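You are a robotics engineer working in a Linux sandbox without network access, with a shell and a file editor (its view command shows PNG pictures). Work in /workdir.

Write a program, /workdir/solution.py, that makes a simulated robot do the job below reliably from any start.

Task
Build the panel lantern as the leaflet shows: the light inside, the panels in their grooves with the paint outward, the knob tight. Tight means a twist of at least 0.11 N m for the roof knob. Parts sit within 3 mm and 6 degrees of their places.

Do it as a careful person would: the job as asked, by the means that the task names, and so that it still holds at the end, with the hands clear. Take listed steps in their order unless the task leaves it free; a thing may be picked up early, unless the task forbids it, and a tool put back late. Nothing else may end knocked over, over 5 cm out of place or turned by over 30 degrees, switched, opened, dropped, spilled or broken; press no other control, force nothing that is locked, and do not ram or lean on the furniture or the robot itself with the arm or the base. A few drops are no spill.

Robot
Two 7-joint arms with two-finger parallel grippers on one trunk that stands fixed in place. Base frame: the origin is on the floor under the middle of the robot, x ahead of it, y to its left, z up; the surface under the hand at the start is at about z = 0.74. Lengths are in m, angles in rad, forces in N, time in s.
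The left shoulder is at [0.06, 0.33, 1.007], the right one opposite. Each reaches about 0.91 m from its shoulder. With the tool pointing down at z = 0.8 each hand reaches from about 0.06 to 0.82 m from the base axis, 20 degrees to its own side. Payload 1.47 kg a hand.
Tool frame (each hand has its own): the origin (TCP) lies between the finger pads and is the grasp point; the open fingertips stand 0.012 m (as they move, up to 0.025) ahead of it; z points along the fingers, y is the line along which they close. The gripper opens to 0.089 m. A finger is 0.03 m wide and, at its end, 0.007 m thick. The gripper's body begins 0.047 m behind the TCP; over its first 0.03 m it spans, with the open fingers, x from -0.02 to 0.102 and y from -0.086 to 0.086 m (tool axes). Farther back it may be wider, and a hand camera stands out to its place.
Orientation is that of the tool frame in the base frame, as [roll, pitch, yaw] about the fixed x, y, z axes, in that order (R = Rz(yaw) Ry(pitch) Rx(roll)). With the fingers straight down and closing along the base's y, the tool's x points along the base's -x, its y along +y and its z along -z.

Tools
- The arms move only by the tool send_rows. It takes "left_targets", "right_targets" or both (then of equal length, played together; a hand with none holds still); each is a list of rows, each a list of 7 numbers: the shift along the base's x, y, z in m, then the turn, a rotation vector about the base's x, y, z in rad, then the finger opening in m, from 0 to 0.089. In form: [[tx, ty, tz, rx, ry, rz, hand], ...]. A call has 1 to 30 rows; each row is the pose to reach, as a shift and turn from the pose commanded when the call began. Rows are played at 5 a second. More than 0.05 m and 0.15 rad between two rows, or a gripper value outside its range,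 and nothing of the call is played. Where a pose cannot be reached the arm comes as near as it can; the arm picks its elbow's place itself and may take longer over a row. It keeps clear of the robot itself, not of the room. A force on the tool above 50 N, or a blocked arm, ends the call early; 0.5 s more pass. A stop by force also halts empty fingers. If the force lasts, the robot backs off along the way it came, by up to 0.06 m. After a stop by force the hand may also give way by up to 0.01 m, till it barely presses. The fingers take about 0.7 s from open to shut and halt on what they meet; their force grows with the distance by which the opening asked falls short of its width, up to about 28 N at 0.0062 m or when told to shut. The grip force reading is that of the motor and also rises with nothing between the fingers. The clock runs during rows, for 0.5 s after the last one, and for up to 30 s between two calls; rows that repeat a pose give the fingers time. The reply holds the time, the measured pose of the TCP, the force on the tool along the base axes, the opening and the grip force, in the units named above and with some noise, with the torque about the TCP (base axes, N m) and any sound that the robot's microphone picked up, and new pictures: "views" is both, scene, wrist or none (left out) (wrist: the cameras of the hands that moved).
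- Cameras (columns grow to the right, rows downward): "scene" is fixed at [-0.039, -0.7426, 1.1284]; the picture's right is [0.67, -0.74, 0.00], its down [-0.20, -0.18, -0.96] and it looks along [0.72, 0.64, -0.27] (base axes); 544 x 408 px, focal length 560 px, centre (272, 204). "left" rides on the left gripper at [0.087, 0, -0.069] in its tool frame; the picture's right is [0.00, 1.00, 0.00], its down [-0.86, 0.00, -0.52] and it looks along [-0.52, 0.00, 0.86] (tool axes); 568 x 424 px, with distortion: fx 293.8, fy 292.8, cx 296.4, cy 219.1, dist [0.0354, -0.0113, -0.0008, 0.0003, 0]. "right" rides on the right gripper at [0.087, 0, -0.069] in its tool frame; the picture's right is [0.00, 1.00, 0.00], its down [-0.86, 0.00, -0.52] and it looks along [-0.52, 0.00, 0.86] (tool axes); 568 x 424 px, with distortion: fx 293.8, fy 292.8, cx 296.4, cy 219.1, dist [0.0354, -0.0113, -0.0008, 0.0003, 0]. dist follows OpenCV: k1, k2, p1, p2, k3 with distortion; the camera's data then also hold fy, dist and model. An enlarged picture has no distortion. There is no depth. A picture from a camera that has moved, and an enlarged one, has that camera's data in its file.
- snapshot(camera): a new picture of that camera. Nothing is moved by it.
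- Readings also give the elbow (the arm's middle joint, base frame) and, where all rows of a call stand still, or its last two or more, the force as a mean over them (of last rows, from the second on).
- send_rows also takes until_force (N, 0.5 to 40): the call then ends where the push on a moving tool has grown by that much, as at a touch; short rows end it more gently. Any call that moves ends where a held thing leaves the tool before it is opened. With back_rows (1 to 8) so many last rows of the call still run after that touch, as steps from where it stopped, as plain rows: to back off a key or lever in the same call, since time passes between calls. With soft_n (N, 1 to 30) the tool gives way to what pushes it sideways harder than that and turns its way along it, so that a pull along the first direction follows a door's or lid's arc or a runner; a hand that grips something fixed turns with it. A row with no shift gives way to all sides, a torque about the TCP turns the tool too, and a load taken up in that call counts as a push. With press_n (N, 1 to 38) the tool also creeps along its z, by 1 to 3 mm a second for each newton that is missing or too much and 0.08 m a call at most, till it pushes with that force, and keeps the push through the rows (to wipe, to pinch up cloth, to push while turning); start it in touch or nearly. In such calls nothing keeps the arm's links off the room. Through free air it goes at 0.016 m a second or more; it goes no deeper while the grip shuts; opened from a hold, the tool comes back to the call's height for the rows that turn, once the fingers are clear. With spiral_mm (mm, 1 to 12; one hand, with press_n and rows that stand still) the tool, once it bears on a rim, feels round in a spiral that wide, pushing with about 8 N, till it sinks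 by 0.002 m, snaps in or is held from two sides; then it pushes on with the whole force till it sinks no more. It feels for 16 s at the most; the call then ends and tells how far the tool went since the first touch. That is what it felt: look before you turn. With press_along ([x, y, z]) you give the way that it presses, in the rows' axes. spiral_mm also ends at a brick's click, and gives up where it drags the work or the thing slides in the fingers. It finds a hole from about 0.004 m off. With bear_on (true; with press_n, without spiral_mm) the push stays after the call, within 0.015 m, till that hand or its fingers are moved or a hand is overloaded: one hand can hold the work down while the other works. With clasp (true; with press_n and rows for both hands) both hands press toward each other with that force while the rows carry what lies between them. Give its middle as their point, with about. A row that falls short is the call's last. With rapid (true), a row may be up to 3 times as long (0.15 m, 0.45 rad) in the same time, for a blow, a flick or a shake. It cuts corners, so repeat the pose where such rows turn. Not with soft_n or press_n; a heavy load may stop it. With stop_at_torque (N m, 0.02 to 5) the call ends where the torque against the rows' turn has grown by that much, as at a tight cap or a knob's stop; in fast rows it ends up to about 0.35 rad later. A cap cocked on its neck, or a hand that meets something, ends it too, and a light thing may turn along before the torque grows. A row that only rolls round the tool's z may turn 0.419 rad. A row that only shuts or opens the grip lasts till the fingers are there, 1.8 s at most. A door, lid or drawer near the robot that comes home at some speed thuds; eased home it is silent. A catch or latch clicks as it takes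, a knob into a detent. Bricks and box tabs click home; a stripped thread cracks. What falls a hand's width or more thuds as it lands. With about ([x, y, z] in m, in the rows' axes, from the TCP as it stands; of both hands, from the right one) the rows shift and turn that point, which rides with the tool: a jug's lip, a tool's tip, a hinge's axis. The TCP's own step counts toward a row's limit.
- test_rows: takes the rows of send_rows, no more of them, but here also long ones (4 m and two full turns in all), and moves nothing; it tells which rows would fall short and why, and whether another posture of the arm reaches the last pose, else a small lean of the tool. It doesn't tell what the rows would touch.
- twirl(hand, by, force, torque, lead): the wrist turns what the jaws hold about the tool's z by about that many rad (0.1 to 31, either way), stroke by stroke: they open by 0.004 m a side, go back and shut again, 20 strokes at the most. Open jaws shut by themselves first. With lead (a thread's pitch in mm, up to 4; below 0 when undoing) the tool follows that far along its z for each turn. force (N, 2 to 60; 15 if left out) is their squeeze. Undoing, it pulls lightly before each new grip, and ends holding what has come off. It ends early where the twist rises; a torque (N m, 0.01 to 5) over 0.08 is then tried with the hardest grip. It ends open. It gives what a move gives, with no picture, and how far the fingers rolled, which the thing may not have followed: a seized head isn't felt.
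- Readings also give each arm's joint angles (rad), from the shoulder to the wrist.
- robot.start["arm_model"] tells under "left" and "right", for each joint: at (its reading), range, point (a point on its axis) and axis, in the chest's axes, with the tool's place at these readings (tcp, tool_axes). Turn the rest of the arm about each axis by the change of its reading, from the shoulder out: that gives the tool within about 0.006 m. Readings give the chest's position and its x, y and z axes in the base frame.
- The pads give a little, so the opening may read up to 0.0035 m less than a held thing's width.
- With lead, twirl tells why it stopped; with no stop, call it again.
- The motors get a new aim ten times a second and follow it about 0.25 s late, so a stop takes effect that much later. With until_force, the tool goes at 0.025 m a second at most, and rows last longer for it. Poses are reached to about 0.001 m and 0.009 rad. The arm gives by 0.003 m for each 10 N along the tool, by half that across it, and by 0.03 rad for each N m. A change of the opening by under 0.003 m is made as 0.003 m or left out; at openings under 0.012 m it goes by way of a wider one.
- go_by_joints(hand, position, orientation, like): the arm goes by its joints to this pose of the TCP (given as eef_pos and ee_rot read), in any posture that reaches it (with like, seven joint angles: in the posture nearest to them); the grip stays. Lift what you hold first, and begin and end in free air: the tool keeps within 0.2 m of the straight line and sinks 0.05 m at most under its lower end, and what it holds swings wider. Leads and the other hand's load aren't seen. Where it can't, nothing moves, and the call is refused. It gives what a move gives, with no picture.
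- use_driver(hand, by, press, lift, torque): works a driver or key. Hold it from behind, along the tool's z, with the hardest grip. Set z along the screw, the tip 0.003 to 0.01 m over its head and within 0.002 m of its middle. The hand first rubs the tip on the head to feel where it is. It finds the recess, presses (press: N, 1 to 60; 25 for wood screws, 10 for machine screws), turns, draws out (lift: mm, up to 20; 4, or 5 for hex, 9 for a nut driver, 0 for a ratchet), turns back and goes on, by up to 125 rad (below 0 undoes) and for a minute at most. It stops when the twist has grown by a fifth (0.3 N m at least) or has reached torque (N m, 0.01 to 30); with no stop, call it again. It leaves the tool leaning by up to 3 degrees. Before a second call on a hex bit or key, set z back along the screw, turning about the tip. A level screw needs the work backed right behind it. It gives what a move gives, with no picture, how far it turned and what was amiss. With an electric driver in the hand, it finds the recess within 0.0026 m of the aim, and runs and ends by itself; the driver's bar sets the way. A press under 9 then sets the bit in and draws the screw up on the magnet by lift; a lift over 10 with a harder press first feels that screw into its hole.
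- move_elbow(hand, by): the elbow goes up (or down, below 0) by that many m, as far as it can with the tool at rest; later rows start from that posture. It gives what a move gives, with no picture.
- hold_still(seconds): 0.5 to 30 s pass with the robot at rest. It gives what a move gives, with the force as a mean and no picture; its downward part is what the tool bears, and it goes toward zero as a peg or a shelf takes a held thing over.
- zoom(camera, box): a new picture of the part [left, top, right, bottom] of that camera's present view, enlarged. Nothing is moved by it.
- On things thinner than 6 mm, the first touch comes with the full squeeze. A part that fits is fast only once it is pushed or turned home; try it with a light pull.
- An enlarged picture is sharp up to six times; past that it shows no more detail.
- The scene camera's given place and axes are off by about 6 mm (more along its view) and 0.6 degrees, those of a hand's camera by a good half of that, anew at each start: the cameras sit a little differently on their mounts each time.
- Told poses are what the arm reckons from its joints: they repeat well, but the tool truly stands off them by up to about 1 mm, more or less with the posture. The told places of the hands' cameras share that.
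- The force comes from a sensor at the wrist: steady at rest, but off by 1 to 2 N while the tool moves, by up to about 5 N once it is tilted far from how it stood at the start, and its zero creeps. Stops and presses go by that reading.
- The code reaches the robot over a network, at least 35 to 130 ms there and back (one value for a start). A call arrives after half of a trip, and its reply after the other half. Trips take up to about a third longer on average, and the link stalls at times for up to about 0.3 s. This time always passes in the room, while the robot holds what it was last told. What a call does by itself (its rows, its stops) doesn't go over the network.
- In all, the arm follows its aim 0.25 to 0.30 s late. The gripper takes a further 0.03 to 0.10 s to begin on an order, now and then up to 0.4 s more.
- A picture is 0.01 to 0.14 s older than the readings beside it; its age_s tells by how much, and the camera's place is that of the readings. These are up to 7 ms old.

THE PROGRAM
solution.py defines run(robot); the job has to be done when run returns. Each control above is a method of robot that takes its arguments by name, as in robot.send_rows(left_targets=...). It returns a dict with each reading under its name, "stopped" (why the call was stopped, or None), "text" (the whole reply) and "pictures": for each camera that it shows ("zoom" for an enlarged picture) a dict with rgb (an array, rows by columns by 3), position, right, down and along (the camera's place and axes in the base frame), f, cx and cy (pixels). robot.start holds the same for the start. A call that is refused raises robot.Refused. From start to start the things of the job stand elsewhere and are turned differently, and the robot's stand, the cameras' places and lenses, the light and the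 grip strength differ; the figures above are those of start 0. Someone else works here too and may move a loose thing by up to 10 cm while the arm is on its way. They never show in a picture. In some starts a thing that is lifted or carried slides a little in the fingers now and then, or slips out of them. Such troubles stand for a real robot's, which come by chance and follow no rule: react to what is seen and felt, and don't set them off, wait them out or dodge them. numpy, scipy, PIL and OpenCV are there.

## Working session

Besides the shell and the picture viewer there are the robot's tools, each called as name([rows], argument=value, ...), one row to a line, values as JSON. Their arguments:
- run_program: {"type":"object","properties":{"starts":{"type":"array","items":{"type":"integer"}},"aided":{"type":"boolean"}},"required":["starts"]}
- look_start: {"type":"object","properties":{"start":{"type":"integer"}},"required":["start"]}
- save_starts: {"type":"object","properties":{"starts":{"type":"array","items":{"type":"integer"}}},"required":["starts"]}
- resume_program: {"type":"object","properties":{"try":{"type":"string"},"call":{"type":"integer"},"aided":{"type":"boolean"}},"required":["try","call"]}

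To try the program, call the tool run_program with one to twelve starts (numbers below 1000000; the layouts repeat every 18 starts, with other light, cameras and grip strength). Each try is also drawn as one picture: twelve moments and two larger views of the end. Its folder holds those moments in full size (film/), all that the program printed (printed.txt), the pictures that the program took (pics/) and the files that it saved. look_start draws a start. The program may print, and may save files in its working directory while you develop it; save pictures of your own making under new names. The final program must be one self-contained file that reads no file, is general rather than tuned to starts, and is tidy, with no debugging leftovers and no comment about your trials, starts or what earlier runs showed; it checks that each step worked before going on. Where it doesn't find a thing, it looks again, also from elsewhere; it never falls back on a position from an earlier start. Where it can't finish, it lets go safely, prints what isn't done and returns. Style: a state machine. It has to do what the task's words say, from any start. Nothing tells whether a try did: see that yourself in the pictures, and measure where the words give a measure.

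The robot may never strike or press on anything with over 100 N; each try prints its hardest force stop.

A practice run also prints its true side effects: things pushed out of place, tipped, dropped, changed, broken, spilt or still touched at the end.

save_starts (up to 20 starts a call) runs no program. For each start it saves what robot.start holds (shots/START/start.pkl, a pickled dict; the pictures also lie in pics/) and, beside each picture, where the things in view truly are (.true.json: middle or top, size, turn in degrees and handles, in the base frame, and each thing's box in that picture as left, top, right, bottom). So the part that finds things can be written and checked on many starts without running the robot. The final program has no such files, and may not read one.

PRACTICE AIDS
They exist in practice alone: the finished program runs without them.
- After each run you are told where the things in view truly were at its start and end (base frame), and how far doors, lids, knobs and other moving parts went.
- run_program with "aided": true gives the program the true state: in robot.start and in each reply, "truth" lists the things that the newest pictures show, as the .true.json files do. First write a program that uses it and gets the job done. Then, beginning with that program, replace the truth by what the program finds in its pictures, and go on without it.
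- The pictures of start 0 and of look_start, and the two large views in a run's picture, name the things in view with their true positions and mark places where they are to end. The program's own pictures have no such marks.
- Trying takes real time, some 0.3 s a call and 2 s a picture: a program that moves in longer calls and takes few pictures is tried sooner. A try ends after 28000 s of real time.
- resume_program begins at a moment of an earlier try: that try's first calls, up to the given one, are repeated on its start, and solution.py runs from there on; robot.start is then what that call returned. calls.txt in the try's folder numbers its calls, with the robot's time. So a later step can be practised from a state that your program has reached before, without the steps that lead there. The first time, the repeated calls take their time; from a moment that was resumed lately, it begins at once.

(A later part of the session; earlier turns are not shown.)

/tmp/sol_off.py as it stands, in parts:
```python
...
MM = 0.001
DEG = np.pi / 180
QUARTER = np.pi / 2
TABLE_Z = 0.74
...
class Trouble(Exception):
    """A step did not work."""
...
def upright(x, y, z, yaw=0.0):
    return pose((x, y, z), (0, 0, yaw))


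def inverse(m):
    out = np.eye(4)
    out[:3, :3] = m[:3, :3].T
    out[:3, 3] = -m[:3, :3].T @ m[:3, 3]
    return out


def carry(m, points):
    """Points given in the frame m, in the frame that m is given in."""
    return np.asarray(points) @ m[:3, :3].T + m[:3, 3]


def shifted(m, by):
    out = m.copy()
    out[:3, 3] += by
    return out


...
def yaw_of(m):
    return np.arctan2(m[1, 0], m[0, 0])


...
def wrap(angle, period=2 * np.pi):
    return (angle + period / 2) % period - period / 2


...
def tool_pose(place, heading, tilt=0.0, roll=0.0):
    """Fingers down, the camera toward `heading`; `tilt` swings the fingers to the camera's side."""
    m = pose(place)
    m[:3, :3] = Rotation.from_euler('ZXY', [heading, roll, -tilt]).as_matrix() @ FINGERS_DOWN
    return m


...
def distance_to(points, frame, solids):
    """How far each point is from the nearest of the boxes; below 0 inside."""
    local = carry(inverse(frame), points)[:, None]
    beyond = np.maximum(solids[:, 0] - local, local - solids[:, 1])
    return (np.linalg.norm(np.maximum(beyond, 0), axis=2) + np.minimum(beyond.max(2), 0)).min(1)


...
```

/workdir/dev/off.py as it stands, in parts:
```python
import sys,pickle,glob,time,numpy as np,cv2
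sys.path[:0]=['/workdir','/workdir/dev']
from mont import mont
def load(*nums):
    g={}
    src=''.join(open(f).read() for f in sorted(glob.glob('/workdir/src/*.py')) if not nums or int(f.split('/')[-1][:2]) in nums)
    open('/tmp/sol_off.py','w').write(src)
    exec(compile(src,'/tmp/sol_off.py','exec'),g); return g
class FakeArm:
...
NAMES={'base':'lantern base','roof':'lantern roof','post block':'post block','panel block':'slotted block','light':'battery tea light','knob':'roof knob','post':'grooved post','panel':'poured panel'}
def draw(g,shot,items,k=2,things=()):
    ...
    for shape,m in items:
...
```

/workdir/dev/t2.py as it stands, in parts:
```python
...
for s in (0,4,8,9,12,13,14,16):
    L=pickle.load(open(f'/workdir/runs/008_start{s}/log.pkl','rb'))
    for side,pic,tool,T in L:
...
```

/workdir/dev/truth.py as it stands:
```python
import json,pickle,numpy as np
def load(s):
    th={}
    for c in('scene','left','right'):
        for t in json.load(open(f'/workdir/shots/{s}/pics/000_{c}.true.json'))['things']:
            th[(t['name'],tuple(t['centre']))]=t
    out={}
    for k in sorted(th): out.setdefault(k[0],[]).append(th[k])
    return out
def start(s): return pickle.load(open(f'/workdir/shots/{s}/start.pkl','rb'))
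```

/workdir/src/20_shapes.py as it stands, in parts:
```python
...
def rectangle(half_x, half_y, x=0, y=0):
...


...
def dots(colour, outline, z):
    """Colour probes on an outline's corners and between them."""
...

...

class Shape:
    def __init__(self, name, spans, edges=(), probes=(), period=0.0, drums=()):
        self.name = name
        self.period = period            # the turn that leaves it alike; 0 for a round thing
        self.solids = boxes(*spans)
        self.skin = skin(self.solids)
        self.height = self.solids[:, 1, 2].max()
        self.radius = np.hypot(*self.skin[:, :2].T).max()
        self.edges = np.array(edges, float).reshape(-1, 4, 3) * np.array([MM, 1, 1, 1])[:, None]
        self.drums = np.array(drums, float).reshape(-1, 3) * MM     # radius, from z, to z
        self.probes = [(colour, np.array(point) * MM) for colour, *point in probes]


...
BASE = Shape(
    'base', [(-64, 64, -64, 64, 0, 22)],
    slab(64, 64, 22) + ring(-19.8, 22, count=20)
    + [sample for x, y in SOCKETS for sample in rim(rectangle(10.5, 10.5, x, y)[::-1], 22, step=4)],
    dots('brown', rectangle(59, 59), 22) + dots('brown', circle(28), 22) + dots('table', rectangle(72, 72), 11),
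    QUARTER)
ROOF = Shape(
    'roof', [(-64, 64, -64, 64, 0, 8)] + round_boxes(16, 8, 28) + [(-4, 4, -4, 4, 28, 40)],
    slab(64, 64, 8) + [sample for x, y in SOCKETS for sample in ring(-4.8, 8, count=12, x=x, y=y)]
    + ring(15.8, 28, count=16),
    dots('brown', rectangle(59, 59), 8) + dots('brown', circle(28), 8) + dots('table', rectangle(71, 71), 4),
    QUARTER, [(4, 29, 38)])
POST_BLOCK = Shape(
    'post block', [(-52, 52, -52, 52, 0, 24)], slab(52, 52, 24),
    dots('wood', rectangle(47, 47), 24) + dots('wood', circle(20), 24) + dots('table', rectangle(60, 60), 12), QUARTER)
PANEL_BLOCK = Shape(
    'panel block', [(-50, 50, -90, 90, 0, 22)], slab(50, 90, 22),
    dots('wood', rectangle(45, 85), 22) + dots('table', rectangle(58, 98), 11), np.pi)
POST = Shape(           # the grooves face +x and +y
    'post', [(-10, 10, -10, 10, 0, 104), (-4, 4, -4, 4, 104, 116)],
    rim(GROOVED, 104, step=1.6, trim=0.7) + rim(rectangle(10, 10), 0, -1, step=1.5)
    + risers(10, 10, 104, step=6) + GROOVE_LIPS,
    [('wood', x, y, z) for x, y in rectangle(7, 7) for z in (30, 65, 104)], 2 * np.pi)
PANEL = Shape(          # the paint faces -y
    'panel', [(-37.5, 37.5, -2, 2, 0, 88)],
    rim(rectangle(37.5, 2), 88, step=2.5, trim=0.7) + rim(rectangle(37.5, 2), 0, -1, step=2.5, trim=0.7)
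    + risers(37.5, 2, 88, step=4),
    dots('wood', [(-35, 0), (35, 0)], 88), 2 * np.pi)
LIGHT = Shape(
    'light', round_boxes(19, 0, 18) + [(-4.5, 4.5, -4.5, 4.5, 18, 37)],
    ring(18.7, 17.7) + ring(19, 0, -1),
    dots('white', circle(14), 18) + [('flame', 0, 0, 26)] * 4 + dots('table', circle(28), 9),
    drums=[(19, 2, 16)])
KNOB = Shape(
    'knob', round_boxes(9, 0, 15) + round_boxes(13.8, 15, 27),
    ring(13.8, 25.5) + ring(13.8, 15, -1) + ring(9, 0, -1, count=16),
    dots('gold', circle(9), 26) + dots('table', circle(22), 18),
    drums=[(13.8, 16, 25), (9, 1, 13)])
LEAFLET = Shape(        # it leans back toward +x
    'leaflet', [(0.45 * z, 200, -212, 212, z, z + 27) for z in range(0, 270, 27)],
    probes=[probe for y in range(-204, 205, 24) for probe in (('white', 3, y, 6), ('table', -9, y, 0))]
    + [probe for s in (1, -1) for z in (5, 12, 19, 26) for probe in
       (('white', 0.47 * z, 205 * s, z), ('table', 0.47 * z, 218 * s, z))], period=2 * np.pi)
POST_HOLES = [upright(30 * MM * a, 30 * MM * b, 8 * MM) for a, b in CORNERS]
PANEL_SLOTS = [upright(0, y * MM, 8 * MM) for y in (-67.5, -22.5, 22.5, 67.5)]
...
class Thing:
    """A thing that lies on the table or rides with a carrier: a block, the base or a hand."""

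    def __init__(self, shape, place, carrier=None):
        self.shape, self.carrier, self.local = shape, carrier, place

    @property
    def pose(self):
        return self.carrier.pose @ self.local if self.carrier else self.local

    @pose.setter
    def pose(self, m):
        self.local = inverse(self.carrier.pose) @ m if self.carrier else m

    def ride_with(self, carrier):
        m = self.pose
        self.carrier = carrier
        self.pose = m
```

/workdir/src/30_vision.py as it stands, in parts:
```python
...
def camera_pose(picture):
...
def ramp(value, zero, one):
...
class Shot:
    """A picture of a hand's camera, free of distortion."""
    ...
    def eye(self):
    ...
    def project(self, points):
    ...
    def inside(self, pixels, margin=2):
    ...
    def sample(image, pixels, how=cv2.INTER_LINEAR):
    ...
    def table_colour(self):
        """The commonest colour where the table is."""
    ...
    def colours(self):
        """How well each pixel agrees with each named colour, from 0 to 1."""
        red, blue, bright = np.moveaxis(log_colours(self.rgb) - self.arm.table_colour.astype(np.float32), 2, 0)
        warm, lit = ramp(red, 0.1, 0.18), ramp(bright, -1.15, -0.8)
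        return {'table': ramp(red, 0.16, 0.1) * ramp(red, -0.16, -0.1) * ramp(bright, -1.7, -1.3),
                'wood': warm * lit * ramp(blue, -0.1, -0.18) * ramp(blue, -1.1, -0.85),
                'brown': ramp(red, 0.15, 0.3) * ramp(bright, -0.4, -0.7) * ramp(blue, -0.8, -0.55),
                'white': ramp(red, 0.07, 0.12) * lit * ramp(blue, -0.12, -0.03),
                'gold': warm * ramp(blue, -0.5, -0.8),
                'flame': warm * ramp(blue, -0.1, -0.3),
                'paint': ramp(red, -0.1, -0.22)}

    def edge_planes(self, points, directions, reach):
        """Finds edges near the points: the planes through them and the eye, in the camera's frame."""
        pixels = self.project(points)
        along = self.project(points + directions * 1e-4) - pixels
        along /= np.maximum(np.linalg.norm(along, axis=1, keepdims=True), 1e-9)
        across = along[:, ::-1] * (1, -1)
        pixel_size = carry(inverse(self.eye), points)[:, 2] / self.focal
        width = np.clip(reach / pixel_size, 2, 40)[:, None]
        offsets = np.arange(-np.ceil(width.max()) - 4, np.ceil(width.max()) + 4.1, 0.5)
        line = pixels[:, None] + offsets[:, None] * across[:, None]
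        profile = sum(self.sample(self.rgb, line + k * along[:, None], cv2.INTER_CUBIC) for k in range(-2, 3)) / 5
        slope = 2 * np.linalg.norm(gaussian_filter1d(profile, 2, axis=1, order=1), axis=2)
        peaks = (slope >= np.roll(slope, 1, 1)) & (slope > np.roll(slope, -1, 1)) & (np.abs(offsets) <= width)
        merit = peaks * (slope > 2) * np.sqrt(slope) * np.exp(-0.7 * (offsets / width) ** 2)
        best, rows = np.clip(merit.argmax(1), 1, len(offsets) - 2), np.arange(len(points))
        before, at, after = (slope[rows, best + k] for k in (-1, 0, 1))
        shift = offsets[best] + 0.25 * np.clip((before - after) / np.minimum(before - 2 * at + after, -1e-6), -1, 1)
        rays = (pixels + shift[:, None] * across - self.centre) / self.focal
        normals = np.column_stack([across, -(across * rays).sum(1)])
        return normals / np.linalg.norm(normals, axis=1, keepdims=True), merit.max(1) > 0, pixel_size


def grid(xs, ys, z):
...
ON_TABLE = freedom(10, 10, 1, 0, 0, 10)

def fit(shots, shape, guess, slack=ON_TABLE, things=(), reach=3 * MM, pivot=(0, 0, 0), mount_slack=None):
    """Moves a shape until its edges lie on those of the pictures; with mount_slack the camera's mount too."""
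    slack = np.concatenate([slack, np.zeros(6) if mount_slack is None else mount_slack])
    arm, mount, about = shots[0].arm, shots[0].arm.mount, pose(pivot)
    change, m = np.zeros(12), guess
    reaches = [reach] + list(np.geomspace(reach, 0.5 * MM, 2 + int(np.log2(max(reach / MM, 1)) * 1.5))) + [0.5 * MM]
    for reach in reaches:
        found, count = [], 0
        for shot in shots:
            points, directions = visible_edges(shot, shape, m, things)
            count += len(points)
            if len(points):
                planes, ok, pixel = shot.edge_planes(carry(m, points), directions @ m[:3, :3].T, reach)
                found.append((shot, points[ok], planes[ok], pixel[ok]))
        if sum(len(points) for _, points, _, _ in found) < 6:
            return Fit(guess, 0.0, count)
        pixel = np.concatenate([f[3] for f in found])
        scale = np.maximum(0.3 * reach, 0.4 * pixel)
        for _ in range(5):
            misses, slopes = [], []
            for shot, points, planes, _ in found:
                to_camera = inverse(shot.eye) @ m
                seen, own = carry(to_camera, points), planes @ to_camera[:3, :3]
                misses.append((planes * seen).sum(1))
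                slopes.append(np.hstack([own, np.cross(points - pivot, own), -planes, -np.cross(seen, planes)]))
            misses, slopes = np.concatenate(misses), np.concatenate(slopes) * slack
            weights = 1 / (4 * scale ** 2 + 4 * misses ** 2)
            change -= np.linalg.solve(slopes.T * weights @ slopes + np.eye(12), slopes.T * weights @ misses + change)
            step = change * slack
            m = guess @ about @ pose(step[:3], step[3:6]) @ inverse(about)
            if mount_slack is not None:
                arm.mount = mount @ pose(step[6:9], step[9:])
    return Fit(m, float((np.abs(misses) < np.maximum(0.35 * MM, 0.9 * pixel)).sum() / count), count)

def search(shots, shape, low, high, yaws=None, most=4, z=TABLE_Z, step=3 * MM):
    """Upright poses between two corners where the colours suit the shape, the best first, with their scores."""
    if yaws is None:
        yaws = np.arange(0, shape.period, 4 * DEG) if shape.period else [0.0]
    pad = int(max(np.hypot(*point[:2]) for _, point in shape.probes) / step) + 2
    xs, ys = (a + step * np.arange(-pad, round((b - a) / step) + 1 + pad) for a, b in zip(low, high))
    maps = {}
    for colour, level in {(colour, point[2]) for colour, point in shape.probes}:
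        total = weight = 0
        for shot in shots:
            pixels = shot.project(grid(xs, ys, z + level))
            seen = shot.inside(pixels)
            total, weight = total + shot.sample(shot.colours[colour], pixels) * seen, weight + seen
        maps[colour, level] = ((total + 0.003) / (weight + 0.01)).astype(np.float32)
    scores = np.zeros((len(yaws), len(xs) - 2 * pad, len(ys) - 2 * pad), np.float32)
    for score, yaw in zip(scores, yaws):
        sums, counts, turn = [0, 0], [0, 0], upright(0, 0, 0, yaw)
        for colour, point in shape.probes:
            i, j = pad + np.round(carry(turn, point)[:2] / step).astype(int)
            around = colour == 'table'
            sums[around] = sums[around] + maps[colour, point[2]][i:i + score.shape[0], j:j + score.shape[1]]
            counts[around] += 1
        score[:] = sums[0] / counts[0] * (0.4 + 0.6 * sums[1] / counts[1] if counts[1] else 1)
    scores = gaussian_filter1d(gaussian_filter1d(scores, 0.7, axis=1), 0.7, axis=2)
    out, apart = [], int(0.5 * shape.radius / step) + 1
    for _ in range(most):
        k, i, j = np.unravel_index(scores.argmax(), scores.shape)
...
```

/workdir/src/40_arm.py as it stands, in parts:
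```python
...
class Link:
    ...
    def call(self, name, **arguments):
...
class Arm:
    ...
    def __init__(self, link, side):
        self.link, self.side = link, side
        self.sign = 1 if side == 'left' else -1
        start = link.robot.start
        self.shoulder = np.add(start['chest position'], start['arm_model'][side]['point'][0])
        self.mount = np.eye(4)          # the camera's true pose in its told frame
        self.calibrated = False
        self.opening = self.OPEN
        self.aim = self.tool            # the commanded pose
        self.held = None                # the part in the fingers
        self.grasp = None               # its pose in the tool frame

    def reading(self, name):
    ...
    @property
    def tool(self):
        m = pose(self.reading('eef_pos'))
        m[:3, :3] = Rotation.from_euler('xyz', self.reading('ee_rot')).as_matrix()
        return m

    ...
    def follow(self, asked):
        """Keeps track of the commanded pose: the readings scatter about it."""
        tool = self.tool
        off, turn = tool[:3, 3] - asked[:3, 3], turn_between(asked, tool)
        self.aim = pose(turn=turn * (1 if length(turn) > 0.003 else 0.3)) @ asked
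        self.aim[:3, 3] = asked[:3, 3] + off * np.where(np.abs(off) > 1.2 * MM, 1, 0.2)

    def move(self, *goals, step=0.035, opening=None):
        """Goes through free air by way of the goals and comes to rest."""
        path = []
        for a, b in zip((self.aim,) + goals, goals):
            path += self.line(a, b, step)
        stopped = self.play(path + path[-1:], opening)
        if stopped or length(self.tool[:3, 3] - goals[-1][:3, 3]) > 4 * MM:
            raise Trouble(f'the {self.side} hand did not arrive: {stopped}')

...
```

```bash
cd /workdir && python3 - <<'EOF'
import re
p='src/30_vision.py'; s=open(p).read()
a=s.index("        warm, lit = ramp"); b=s.index("    def edge_planes")
s=s[:a]+'''        warm, rosy = ramp(red, 0.1, 0.18), red + blue
        return {'table': ramp(red, 0.16, 0.1) * ramp(red, -0.16, -0.1) * ramp(bright, -1.7, -1.3),
                'wood': warm * ramp(rosy, 0.24, 0.17) * ramp(rosy, -0.3, -0.15) * ramp(bright, -1.5, -1.1),
                'brown': ramp(red, 0.18, 0.28) * ramp(rosy, 0.15, 0.22) * ramp(bright, -0.1, -0.35),
                'white': ramp(red, 0.05, 0.1) * ramp(red, 0.26, 0.2) * ramp(rosy, 0.1, 0.17) * ramp(bright, -0.9, -0.6),
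                'gold': warm * ramp(rosy, -0.15, -0.4),
                'flame': ramp(red, 0.18, 0.26) * ramp(rosy, 0.15, 0.05)}

'''+s[b:]
s=s.replace("reach=3 * MM, pivot=(0, 0, 0), mount_slack=None):","reach=3 * MM, about=np.eye(4), mount_slack=None):")
s=s.replace('''    """Moves a shape until its edges lie on those of the pictures; with mount_slack the camera's mount too."""''',
'''    """Moves a shape until its edges lie on those of the pictures; with mount_slack the camera's mount too.

    The slack counts along and round the axes of `about`, a pose in the shape's frame.
    The result tells which share of how many edge samples lie on an edge.
    """''')
s=s.replace("arm, mount, about = shots[0].arm, shots[0].arm.mount, pose(pivot)","arm, mount = shots[0].arm, shots[0].arm.mount")
s=s.replace("found.append((shot, points[ok], planes[ok], pixel[ok]))","found.append((shot, carry(inverse(about), points[ok]), planes[ok], pixel[ok]))")
s=s.replace("to_camera = inverse(shot.eye) @ m\n","to_camera = inverse(shot.eye) @ m @ about\n")
s=s.replace("np.cross(points - pivot, own)","np.cross(points, own)")
open(p,'w').write(s)

p='src/20_shapes.py'; s=open(p).read()
s=s.replace('''class Shape:
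    def __init__(self, name, spans, edges=(), probes=(), period=0.0, drums=()):
        self.name = name
''','''# The jaws close on `width` at `height`, their tips `depth` past that point, open by `opening` before.
Grip = collections.namedtuple('Grip', 'width opening height depth headings tilts')
ALL_ROUND = np.arange(12) * 30 * DEG


def grip(width, opening, height, depth, headings, tilts):
    return Grip(width * MM, opening * MM, height * MM, depth * MM, headings, np.array(tilts) * DEG)


class Shape:
    def __init__(self, name, spans, edges=(), probes=(), period=0.0, drums=(), grip=None):
        self.name, self.grip = name, grip
''')
s=s.replace("    QUARTER, [(4, 29, 38)])","    QUARTER, [(4, 29, 38)], grip(32, 60, 20, 8, ALL_ROUND, (0, 12)))")
s=s.replace("for z in (30, 65, 104)], 2 * np.pi)","for z in (30, 65, 104)], 2 * np.pi,\n    grip=grip(20, 40, 89, 11, ALL_ROUND[::3], (22, 12, 32, 0)))")
s=s.replace("    dots('wood', [(-35, 0), (35, 0)], 88), 2 * np.pi)","    dots('wood', [(-35, 0), (35, 0)], 88), 2 * np.pi, grip=grip(4, 22, 77, 11, ALL_ROUND[::6], (0, 10)))")
s=s.replace("    drums=[(19, 2, 16)])","    drums=[(19, 2, 16)], grip=grip(38, 62, 13, 5, ALL_ROUND, (0, 12)))")
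s=s.replace("    drums=[(13.8, 16, 25), (9, 1, 13)])","    drums=[(13.8, 16, 25), (9, 1, 13)], grip=grip(27.5, 52, 20, 8, ALL_ROUND, (0, 20, 35)))")
s=s.replace("""    dots('wood', rectangle(45, 85), 22) + dots('table', rectangle(58, 98), 11), np.pi)""",
"""    dots('wood', rectangle(45, 85), 22) + dots('table', rectangle(58, 98), 11), np.pi)""")
open(p,'w').write(s)

p='src/40_arm.py'; s=open(p).read()
s=s.replace("self.aim = self.tool  ","self.aim = self.pose  ").replace("def tool(self)","def pose(self)").replace("tool = self.tool","tool = self.pose").replace("self.tool[:3, 3]","self.pose[:3, 3]").replace("self.aim = self.tool\n","self.aim = self.pose\n")
s=s.replace('''        self.mount = np.eye(4)          # the camera's true pose in its told frame
        self.calibrated = False
''','''        self.lens = {key: start['pictures'][side][key] for key in ('f', 'cx', 'cy')}
        self.picture_size = np.array(start['pictures'][side]['rgb'].shape[1::-1])
        self.camera = inverse(self.pose) @ camera_pose(start['pictures'][side])
        self.mount = np.eye(4)          # the camera's true pose in its told frame
        self.calibrated = False
        self.table_colour = None
''')
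s=s.replace('''        self.held = None                # the part in the fingers
        self.grasp = None               # its pose in the tool frame
''','')
s+='''
    def snapshot(self):
        return Shot(self.link.call('snapshot', camera=self.side)['pictures'][self.side], self)

    def zoom(self, points, margin=10):
        """An enlarged picture that holds the points."""
        local = carry(inverse(self.pose @ self.camera @ self.mount), points)
        pixels = local[:, :2] / np.maximum(local[:, 2:], 0.01) * self.lens['f'] + (self.lens['cx'], self.lens['cy'])
        low, high = (np.clip(p, 0, self.picture_size) for p in (pixels.min(0) - margin, pixels.max(0) + margin))
        size = self.picture_size * max(((high - low) / self.picture_size).max(), 0.2)
        low = np.clip((low + high - size) / 2, 0, self.picture_size - size)
        reply = self.link.call('zoom', camera=self.side, box=[int(v) for v in (*low, *(low + size))])
        return Shot(reply['pictures']['zoom'], self)

    def looking_at(self, point, heading, tilt, distance):
        """The tool pose that has the point in the middle of the picture."""
        m = tool_pose(point, heading, tilt)
        return shifted(m, point - carry(m @ self.camera, (0, 0, distance)))
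'''
open(p,'w').write(s)
EOF
cat > src/50_bench.py <<'EOF'

# ---------------------------------------------------------------- the bench

class Bench:
    """Where everything is, and how much room is left between the things."""

    def __init__(self):
        self.base, self.roof, self.post_block, self.panel_block, self.light, self.knob, self.leaflet = (
            Thing(shape, np.eye(4)) for shape in (BASE, ROOF, POST_BLOCK, PANEL_BLOCK, LIGHT, KNOB, LEAFLET))
        self.posts = [Thing(POST, m, self.post_block) for m in POST_HOLES]
        self.panels = [Thing(PANEL, m, self.panel_block) for m in PANEL_SLOTS]
        loose = [self.base, self.roof, self.post_block, self.panel_block, self.light, self.knob, self.leaflet]
        self.all = loose + self.posts + self.panels
        self.lost = set(loose)
        self.table = None       # its outline

    def things(self, but=()):
        """All whose place is known."""
        return [t for t in self.all if t not in self.lost and t.carrier not in self.lost and t not in but]

    def room(self, points, but=()):
        """The least distance from the points to any thing."""
        least = 0.05
        for thing in self.things(but):
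            m, solids = thing.pose, thing.shape.solids
            local = carry(inverse(m), points)
            near = ((local > solids[:, 0].min(0) - 0.05) & (local < solids[:, 1].max(0) + 0.05)).all(1)
            if near.any():
                least = min(least, distance_to(points[near], m, solids).min())
        return least

    def free_height(self):
        """Above it nothing stands but the leaflet."""
        tops = [t.points[:, 2].max() for t in self.things([self.leaflet]) if not isinstance(t.carrier, Arm)]
        return max(tops + [TABLE_Z + 0.125]) + 0.018

    def inside_table(self, points):
        return min(cv2.pointPolygonTest(self.table, (float(x), float(y)), True) for x, y in points[:, :2])

    def outline_table(self, shots):
        plane = grid(np.arange(0.3, 0.95, 0.003), np.arange(-0.7, 0.5, 0.003), TABLE_Z)
        green = 0
        for shot in shots:
            pixels = shot.project(plane)
            green = green | (shot.sample(shot.colours['table'], pixels) > 0.7) & shot.inside(pixels)
        green = cv2.morphologyEx(green.astype(np.uint8), cv2.MORPH_OPEN, np.ones((9, 9)))
        count, patches, stats, _ = cv2.connectedComponentsWithStats(green)
        if count < 2:
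            raise Trouble('the table is not seen')
        largest = patches == 1 + stats[1:, cv2.CC_STAT_AREA].argmax()
        self.table = cv2.convexHull(plane[largest][:, :2].astype(np.float32))

    def refit(self, shots, thing, slack=ON_TABLE, reach=3 * MM, about=np.eye(4), share=0.6):
        """Corrects a thing's pose by the pictures; tells whether they show it there."""
        result = fit(shots, thing.shape, thing.pose, slack, self.things([thing]), reach, about)
        if result.share >= share and result.count >= 12:
            thing.pose = result.pose
            return True
        return False

    def find(self, shots, thing, low=(0.4, -0.6), high=(0.9, 0.36)):
        """Looks for a loose thing between two corners; tells whether it was found."""
        shape, before, best = thing.shape, thing.pose, (0.33, None)
        self.lost.discard(thing)
        if thing is self.leaflet:
            m, score = search(shots, shape, (0.7, -0.3), (0.95, 0.3), np.arange(-20, 21, 2) * DEG, 1)[0]
            best = max(best, (score, m), key=lambda option: option[0])
        else:
            for m, score in search(shots, shape, low, high, most=5):
                if shape.period:
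                    m = m @ upright(0, 0, 0, -shape.period * round(wrap(yaw_of(m) - yaw_of(before)) / shape.period))
                thing.pose = m
                others = [t for t in self.things([thing]) if t.carrier is not thing]
                if score < 0.3 or self.room(thing.points, [t for t in self.all if t not in others]) < -0.012:
                    continue
                fits = [fit([shot], shape, m, ON_TABLE, self.things([thing]), 6 * MM) for shot in shots]
                result = max(fits, key=lambda f: f.share * np.sqrt(f.count))
                if result.share >= 0.62 and result.count >= 0.25 * len(shape.edges):
                    best = max(best, (score * result.share, result.pose), key=lambda option: option[0])
        thing.pose = before if best[1] is None else best[1]
        if best[1] is None:
            self.lost.add(thing)
        return best[1] is not None
EOF
python3 - <<'EOF'
p='/workdir/src/20_shapes.py'; s=open(p).read()
s=s.replace('''    def ride_with(self''','''    @property
    def place(self):
        return self.pose[:3, 3]

    @property
    def points(self):
        return carry(self.pose, self.shape.skin)

    def ride_with(self''')
open(p,'w').write(s)
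EOF
cd dev && cat > t3.py <<'EOF'
from off import *
import truth
g=load(10,20,30,40,50); globals().update(g)
out={}
for s in (0,4,8,9,12,13,14,16):
    L=pickle.load(open(f'/workdir/runs/008_start{s}/log.pkl','rb'))
    shots=[]; T={}
    for side,pic,tool,tr in L:
        a=FakeArm(tool); sh=Shot(pic,a); a.table_colour=sh.table_colour(); shots.append(sh)
        for t in tr: T[t['name']]=t
    B=Bench(); t0=time.time(); o=''
    B.outline_table(shots)
    for th in B.all[:7]:
        ok=B.find(shots,th); shape=th.shape
        tr=T.get(NAMES.get(shape.name),dict(centre=[0,0,0],yaw=0))
        o+=' %s%s(%.0f,%.0f,%.0f)'%('' if ok else 'LOST ',shape.name,*((th.place[:2]-tr['centre'][:2])*1000),np.degrees(wrap(yaw_of(th.pose)-np.radians(tr['yaw']),shape.period or 1e-6)))
    print(s,o,'%.1fs'%(time.time()-t0),np.round(B.table[:,0].min(0),3),np.round(B.table[:,0].max(0),3))
EOF
python3 t3.py
```

```text
0  base(1,-2,-0) roof(-3,0,-0) post block(-2,-1,-1) panel block(0,-1,0) light(1,-0,0) knob(1,-3,0) leaflet(805,-3,0) 3.2s [ 0.408 -0.661] [0.858 0.338]
4  base(1,7,0) roof(2,7,0) post block(1,9,0) panel block(0,5,0) light(1,5,-0) knob(2,1,-0) leaflet(847,-117,2) 2.6s [ 0.462 -0.661] [0.861 0.293]
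8  base(6,-3,-0) roof(6,-4,0) post block(0,-4,-0) panel block(5,-5,0) light(6,-3,-0) knob(7,-4,-0) leaflet(793,-27,0) 2.2s [ 0.408 -0.661] [0.861 0.335]
9  base(6,-1,-0) roof(3,-2,-1) post block(4,-3,-1) panel block(1,-2,-1) light(-0,-2,0) knob(4,-3,-0) leaflet(811,42,-2) 2.3s [ 0.411 -0.661] [0.861 0.338]
12  base(-2,-4,-0) roof(2,-1,1) post block(0,-2,0) panel block(-0,-3,1) light(1,-3,0) knob(2,-2,-0) leaflet(838,-30,4) 2.1s [ 0.459 -0.658] [0.858 0.284]
13  base(-1,2,-0) roof(-2,6,-0) post block(-3,2,0) panel block(-3,0,-0) light(-2,8,-0) knob(-1,3,-0) leaflet(817,-57,0) 2.4s [ 0.459 -0.658] [0.858 0.296]
14  base(-3,-1,0) roof(-2,0,-0) post block(-103,301,-8) panel block(-0,-9,1) light(-4,-0,-0) knob(5,2,0) leaflet(802,-45,-2) 2.3s [ 0.405 -0.664] [0.858 0.338]
16  base(-1,1,0) roof(0,-0,0) post block(0,-2,0) panel block(-1,1,0) light(-3,2,-0) knob(-1,0,-0) leaflet(784,39,2) 3.5s [ 0.405 -0.658] [0.858 0.344]
```

```bash
cd /workdir && python3 - <<'EOF'
p='src/30_vision.py'; s=open(p).read()
s=s.replace("def search(shots, shape, low, high, yaws=None, most=4, z=TABLE_Z, step=3 * MM):","def search(shots, shape, low, high, yaws=None, most=4, more_probes=(), z=TABLE_Z, step=3 * MM):")
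s=s.replace("    pad = int(max(np.hypot(*point[:2]) for _, point in shape.probes)","    probes = shape.probes + list(more_probes)\n    pad = int(max(np.hypot(*point[:2]) for _, point in probes)")
s=s.replace("for colour, point in shape.probes}","for colour, point in probes}").replace("        for colour, point in shape.probes:\n            i, j","        for colour, point in probes:\n            i, j")
open(p,'w').write(s)
p='src/50_bench.py'; s=open(p).read()
a=s.index("    def find(self")
s=s[:a]+'''    def find(self, shots, thing, low=(0.4, -0.6), high=(0.9, 0.36)):
        """Looks for a loose thing between two corners; tells whether it was found."""
        shape, before, options = thing.shape, thing.pose, []
        self.lost.discard(thing)
        riders = [t for t in self.all if t.carrier is thing]
        if thing is self.leaflet:
            options = [(score, m) for m, score in
                       search(shots, shape, (0.7, -0.3), (0.95, 0.3), np.arange(-20, 21, 2) * DEG, 1) if score > 0.4]
        else:
            probes = [(colour, np.round(carry(t.local, p), 3)) for t in riders for colour, p in t.shape.probes]
            for m, score in search(shots, shape, low, high, most=5, more_probes=probes):
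                if shape.period:
                    m = m @ upright(0, 0, 0, -shape.period * round(wrap(yaw_of(m) - yaw_of(before)) / shape.period))
                thing.pose = m
                if score < 0.3 or self.room(thing.points, riders + [thing, self.leaflet]) < -0.009:
                    continue
                fits = [fit([shot], shape, m, ON_TABLE, self.things([thing]), 6 * MM) for shot in shots]
                best = max(fits, key=lambda f: f.share * np.sqrt(f.count))
                share = sum(f.share * f.count for f in fits) / max(1, sum(f.count for f in fits))
                if best.share >= 0.65 and best.count >= 0.25 * len(shape.edges) and score * share > 0.28:
                    options.append((score * share, best.pose))
        thing.pose = max(options, key=lambda option: option[0])[1] if options else before
        if not options:
            self.lost.add(thing)
        return bool(options)
'''
open(p,'w').write(s)
EOF
cd dev; sed 's/options.append((score \* share, best.pose))/options.append((score * share, best.pose)); print("    ",shape.name,np.round([score,share,best.share,best.count\/len(shape.edges)],2),np.round(m[:2,3],2),end="")/' ../src/50_bench.py > /tmp/50.py; cp ../src/50_bench.py /tmp/50_orig.py; cp /tmp/50.py ../src/50_bench.py; python3 t3.py | sed 's/ \+/ /g' | cut -c1-900; cp /tmp/50_orig.py ../src/50_bench.py
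```

```text
 base [0.87 0.98 0.98 0.89] [ 0.71 -0.04] roof [0.78 0.78 0.78 0.82] [ 0.66 -0.39] post block [0.84 0.84 0.93 0.56] [ 0.71 -0.22] post block [0.74 0.76 0.83 0.43] [0.57 0.12] post block [0.57 0.65 0.86 0.29] [0.62 0.13] panel block [0.68 0.99 1. 0.46] [0.61 0.13] light [0.91 0.85 0.85 0.81] [0.62 0.24] knob [0.77 0.7 0.79 0.78] [ 0.55 -0.04]0 base(1,-2,-0) roof(-3,0,-0) post block(-2,-1,-1) panel block(0,-1,0) light(1,-0,0) knob(1,-3,0) leaflet(805,-3,0) 4.8s [ 0.408 -0.661] [0.858 0.338]
 base [0.83 0.96 0.94 0.89] [ 0.7 -0.07] roof [0.73 0.81 0.85 0.71] [ 0.59 -0.3 ] post block [0.81 0.96 1. 0.36] [ 0.74 -0.32] post block [0.54 0.79 0.79 0.34] [0.63 0.34] panel block [0.63 0.91 1. 0.44] [0.71 0.13] light [0.86 0.88 0.93 0.86] [0.53 0. ] knob [0.79 0.85 0.83 0.81] [ 0.5 -0.14]4 base(1,7,0) roof(2,7,0) post block(1,9,0) panel block(0,5,0) light(1,5,-0) knob(2,1,-0) leaflet(847,-117,2) 3.6s [ 0.462 -0.661] [0.861 0.293]
 base [0.75 0.69 0.93 0.89] [ 0.67 -0.07] roof [0.87 0.94 0.94 0.56] [ 0.55 -0.36] post block [0.79 0.76 0.84 0.53] [ 0.71 -0.25] panel block [0.69 0.99 1. 0.38] [0.63 0.15] light [0.65 0.62 0.87 0.81] [ 0.5 -0.1] knob [0.89 0.92 0.92 0.76] [ 0.82 -0.41]8 base(6,-3,-0) roof(6,-4,0) post block(0,-4,-0) panel block(5,-5,0) light(6,-3,-0) knob(7,-4,-0) leaflet(793,-27,0) 2.7s [ 0.408 -0.661] [0.861 0.335]
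 base [0.83 0.94 0.92 0.88] [ 0.63 -0.02] roof [0.83 0.86 0.87 0.63] [ 0.49 -0.32] post block [0.82 0.73 0.81 0.54] [ 0.65 -0.25] post block [0.65 0.7 0.75 0.53] [0.61 0.15] panel block [0.7 0.95 0.91 0.52] [0.64 0.17] light [0.84 0.83 0.83 0.81] [0.48 0.26] knob [0.95 0.82 0.82 0.78] [ 0.67 -0.4 ]9 base(6,-1,-0) roof(3,-2,-1) post block(4,-3,-1) panel block(1,-2,-1) light(-0,-2,0) knob(4,-3,-0) leaflet(811,42,-2) 2.6s [ 0.411 -0.661] [0.861 0.338]
 base [0.85 0.93 0.99 0.75] [ 0.65 -0.07] roof [0.86 0.84 0.84 0.9 ] [ 0.56 -0.42] post block [0.8 0.8 0.87 0.48] [ 0.74 -0.23] post block [0.64 0.74 0.88 0.33] [0.64 0.12] panel block [0.7 0.95 1. 0.62] [0.67 0.1 ] light [0.85 0.86 0.89 0.86] [0.52 0.01] knob [0.88 0.88 0.88 0.8 ] [ 0.75 -0.41]12 base(-2,-4,-0) roof(2,-1,1) post block(-11,-3,-0) panel block(-0,-3,1) light(1,-3,0) knob(2,-2,-0) leaflet(838,-30,4) 2.9s [ 0.459 -0.658] [0.858 0.284]
 base [0.83 0.95 0.98 0.71] [ 0.57 -0.2 ] roof [0.86 0.78 0.78 0.82] [ 0.61 -0.46] post block [0.78 0.93 1. 0.55] [ 0.73 -0.25] post block [0.6 0.66 0.69 0.57] [0.63 0.1 ] post block [0.55 0.76 0.76 0.34] [0.62 0.35] panel block [0.64 0.84 0.82 0.61] [0.67 0.08] light [0.88 0.84 0.84 0.78] [0.61 0.23] knob [0.97 0.84 0.84 0.69] [ 0.62 -0.33]13 base(-1,2,-0) roof(-2,6,-0) post block(-3,2,0) panel block(0,4,-0) light(-2,8,-0) knob(-1,3,-0) leaflet(817,-57,0) 3.5s [ 0.459 -0.658] [0.858 0.296]
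 base [0.79 0.79 0.98 0.75] [ 0.5 -0.02] roof [0.85 0.68 0.75 0.84] [ 0.49 -0.19] post block [0.76 0.58 0.75 0.29] [0.55 0.19] post block [0.73 0.79 0.92 0.61] [ 0.65 -0.11] panel block [0.83 0.78 0.94 0.27] [0.58 0.18] light [0.64 0.7 0.87 0.83] [ 0.68 -0.01] knob [0.9 0.85 0.85 0.81] [ 0.76 -0.34]14 base(-3,-1,0) roof(-2,0,-0) post block(-3,1,1) panel block(-3,-2,0) light(-4,-0,-0) knob(5,2,0) leaflet(802,-45,-2) 3.4s [ 0.405 -0.664] [0.858 0.338]
 base [0.91 0.97 1. 0.82] [0.54 0.01] roof [0.88 0.87 0.87 0.86] [ 0.69 -0.44] post block [0.79 0.92 0.87 0.31] [ 0.62 -0.2 ] panel block [0.72 0.94 0.89 0.51] [0.66 0.16] panel block [0.49 0.61 0.65 0.47] [0.59 0.16] light [0.77 0.89 0.89 0.7 ] [0.5 0.18] knob [0.96 0.89 0.89 0.66] [ 0.53 -0.34]16 base(-1,1,0) roof(0,-0,0) post block(0,-2,0) panel block(-1,1,0) light(-3,2,-0) knob(-1,0,-0) leaflet(784,39,2) 3.5s [ 0.405 -0.658] [0.858 0.344]
```

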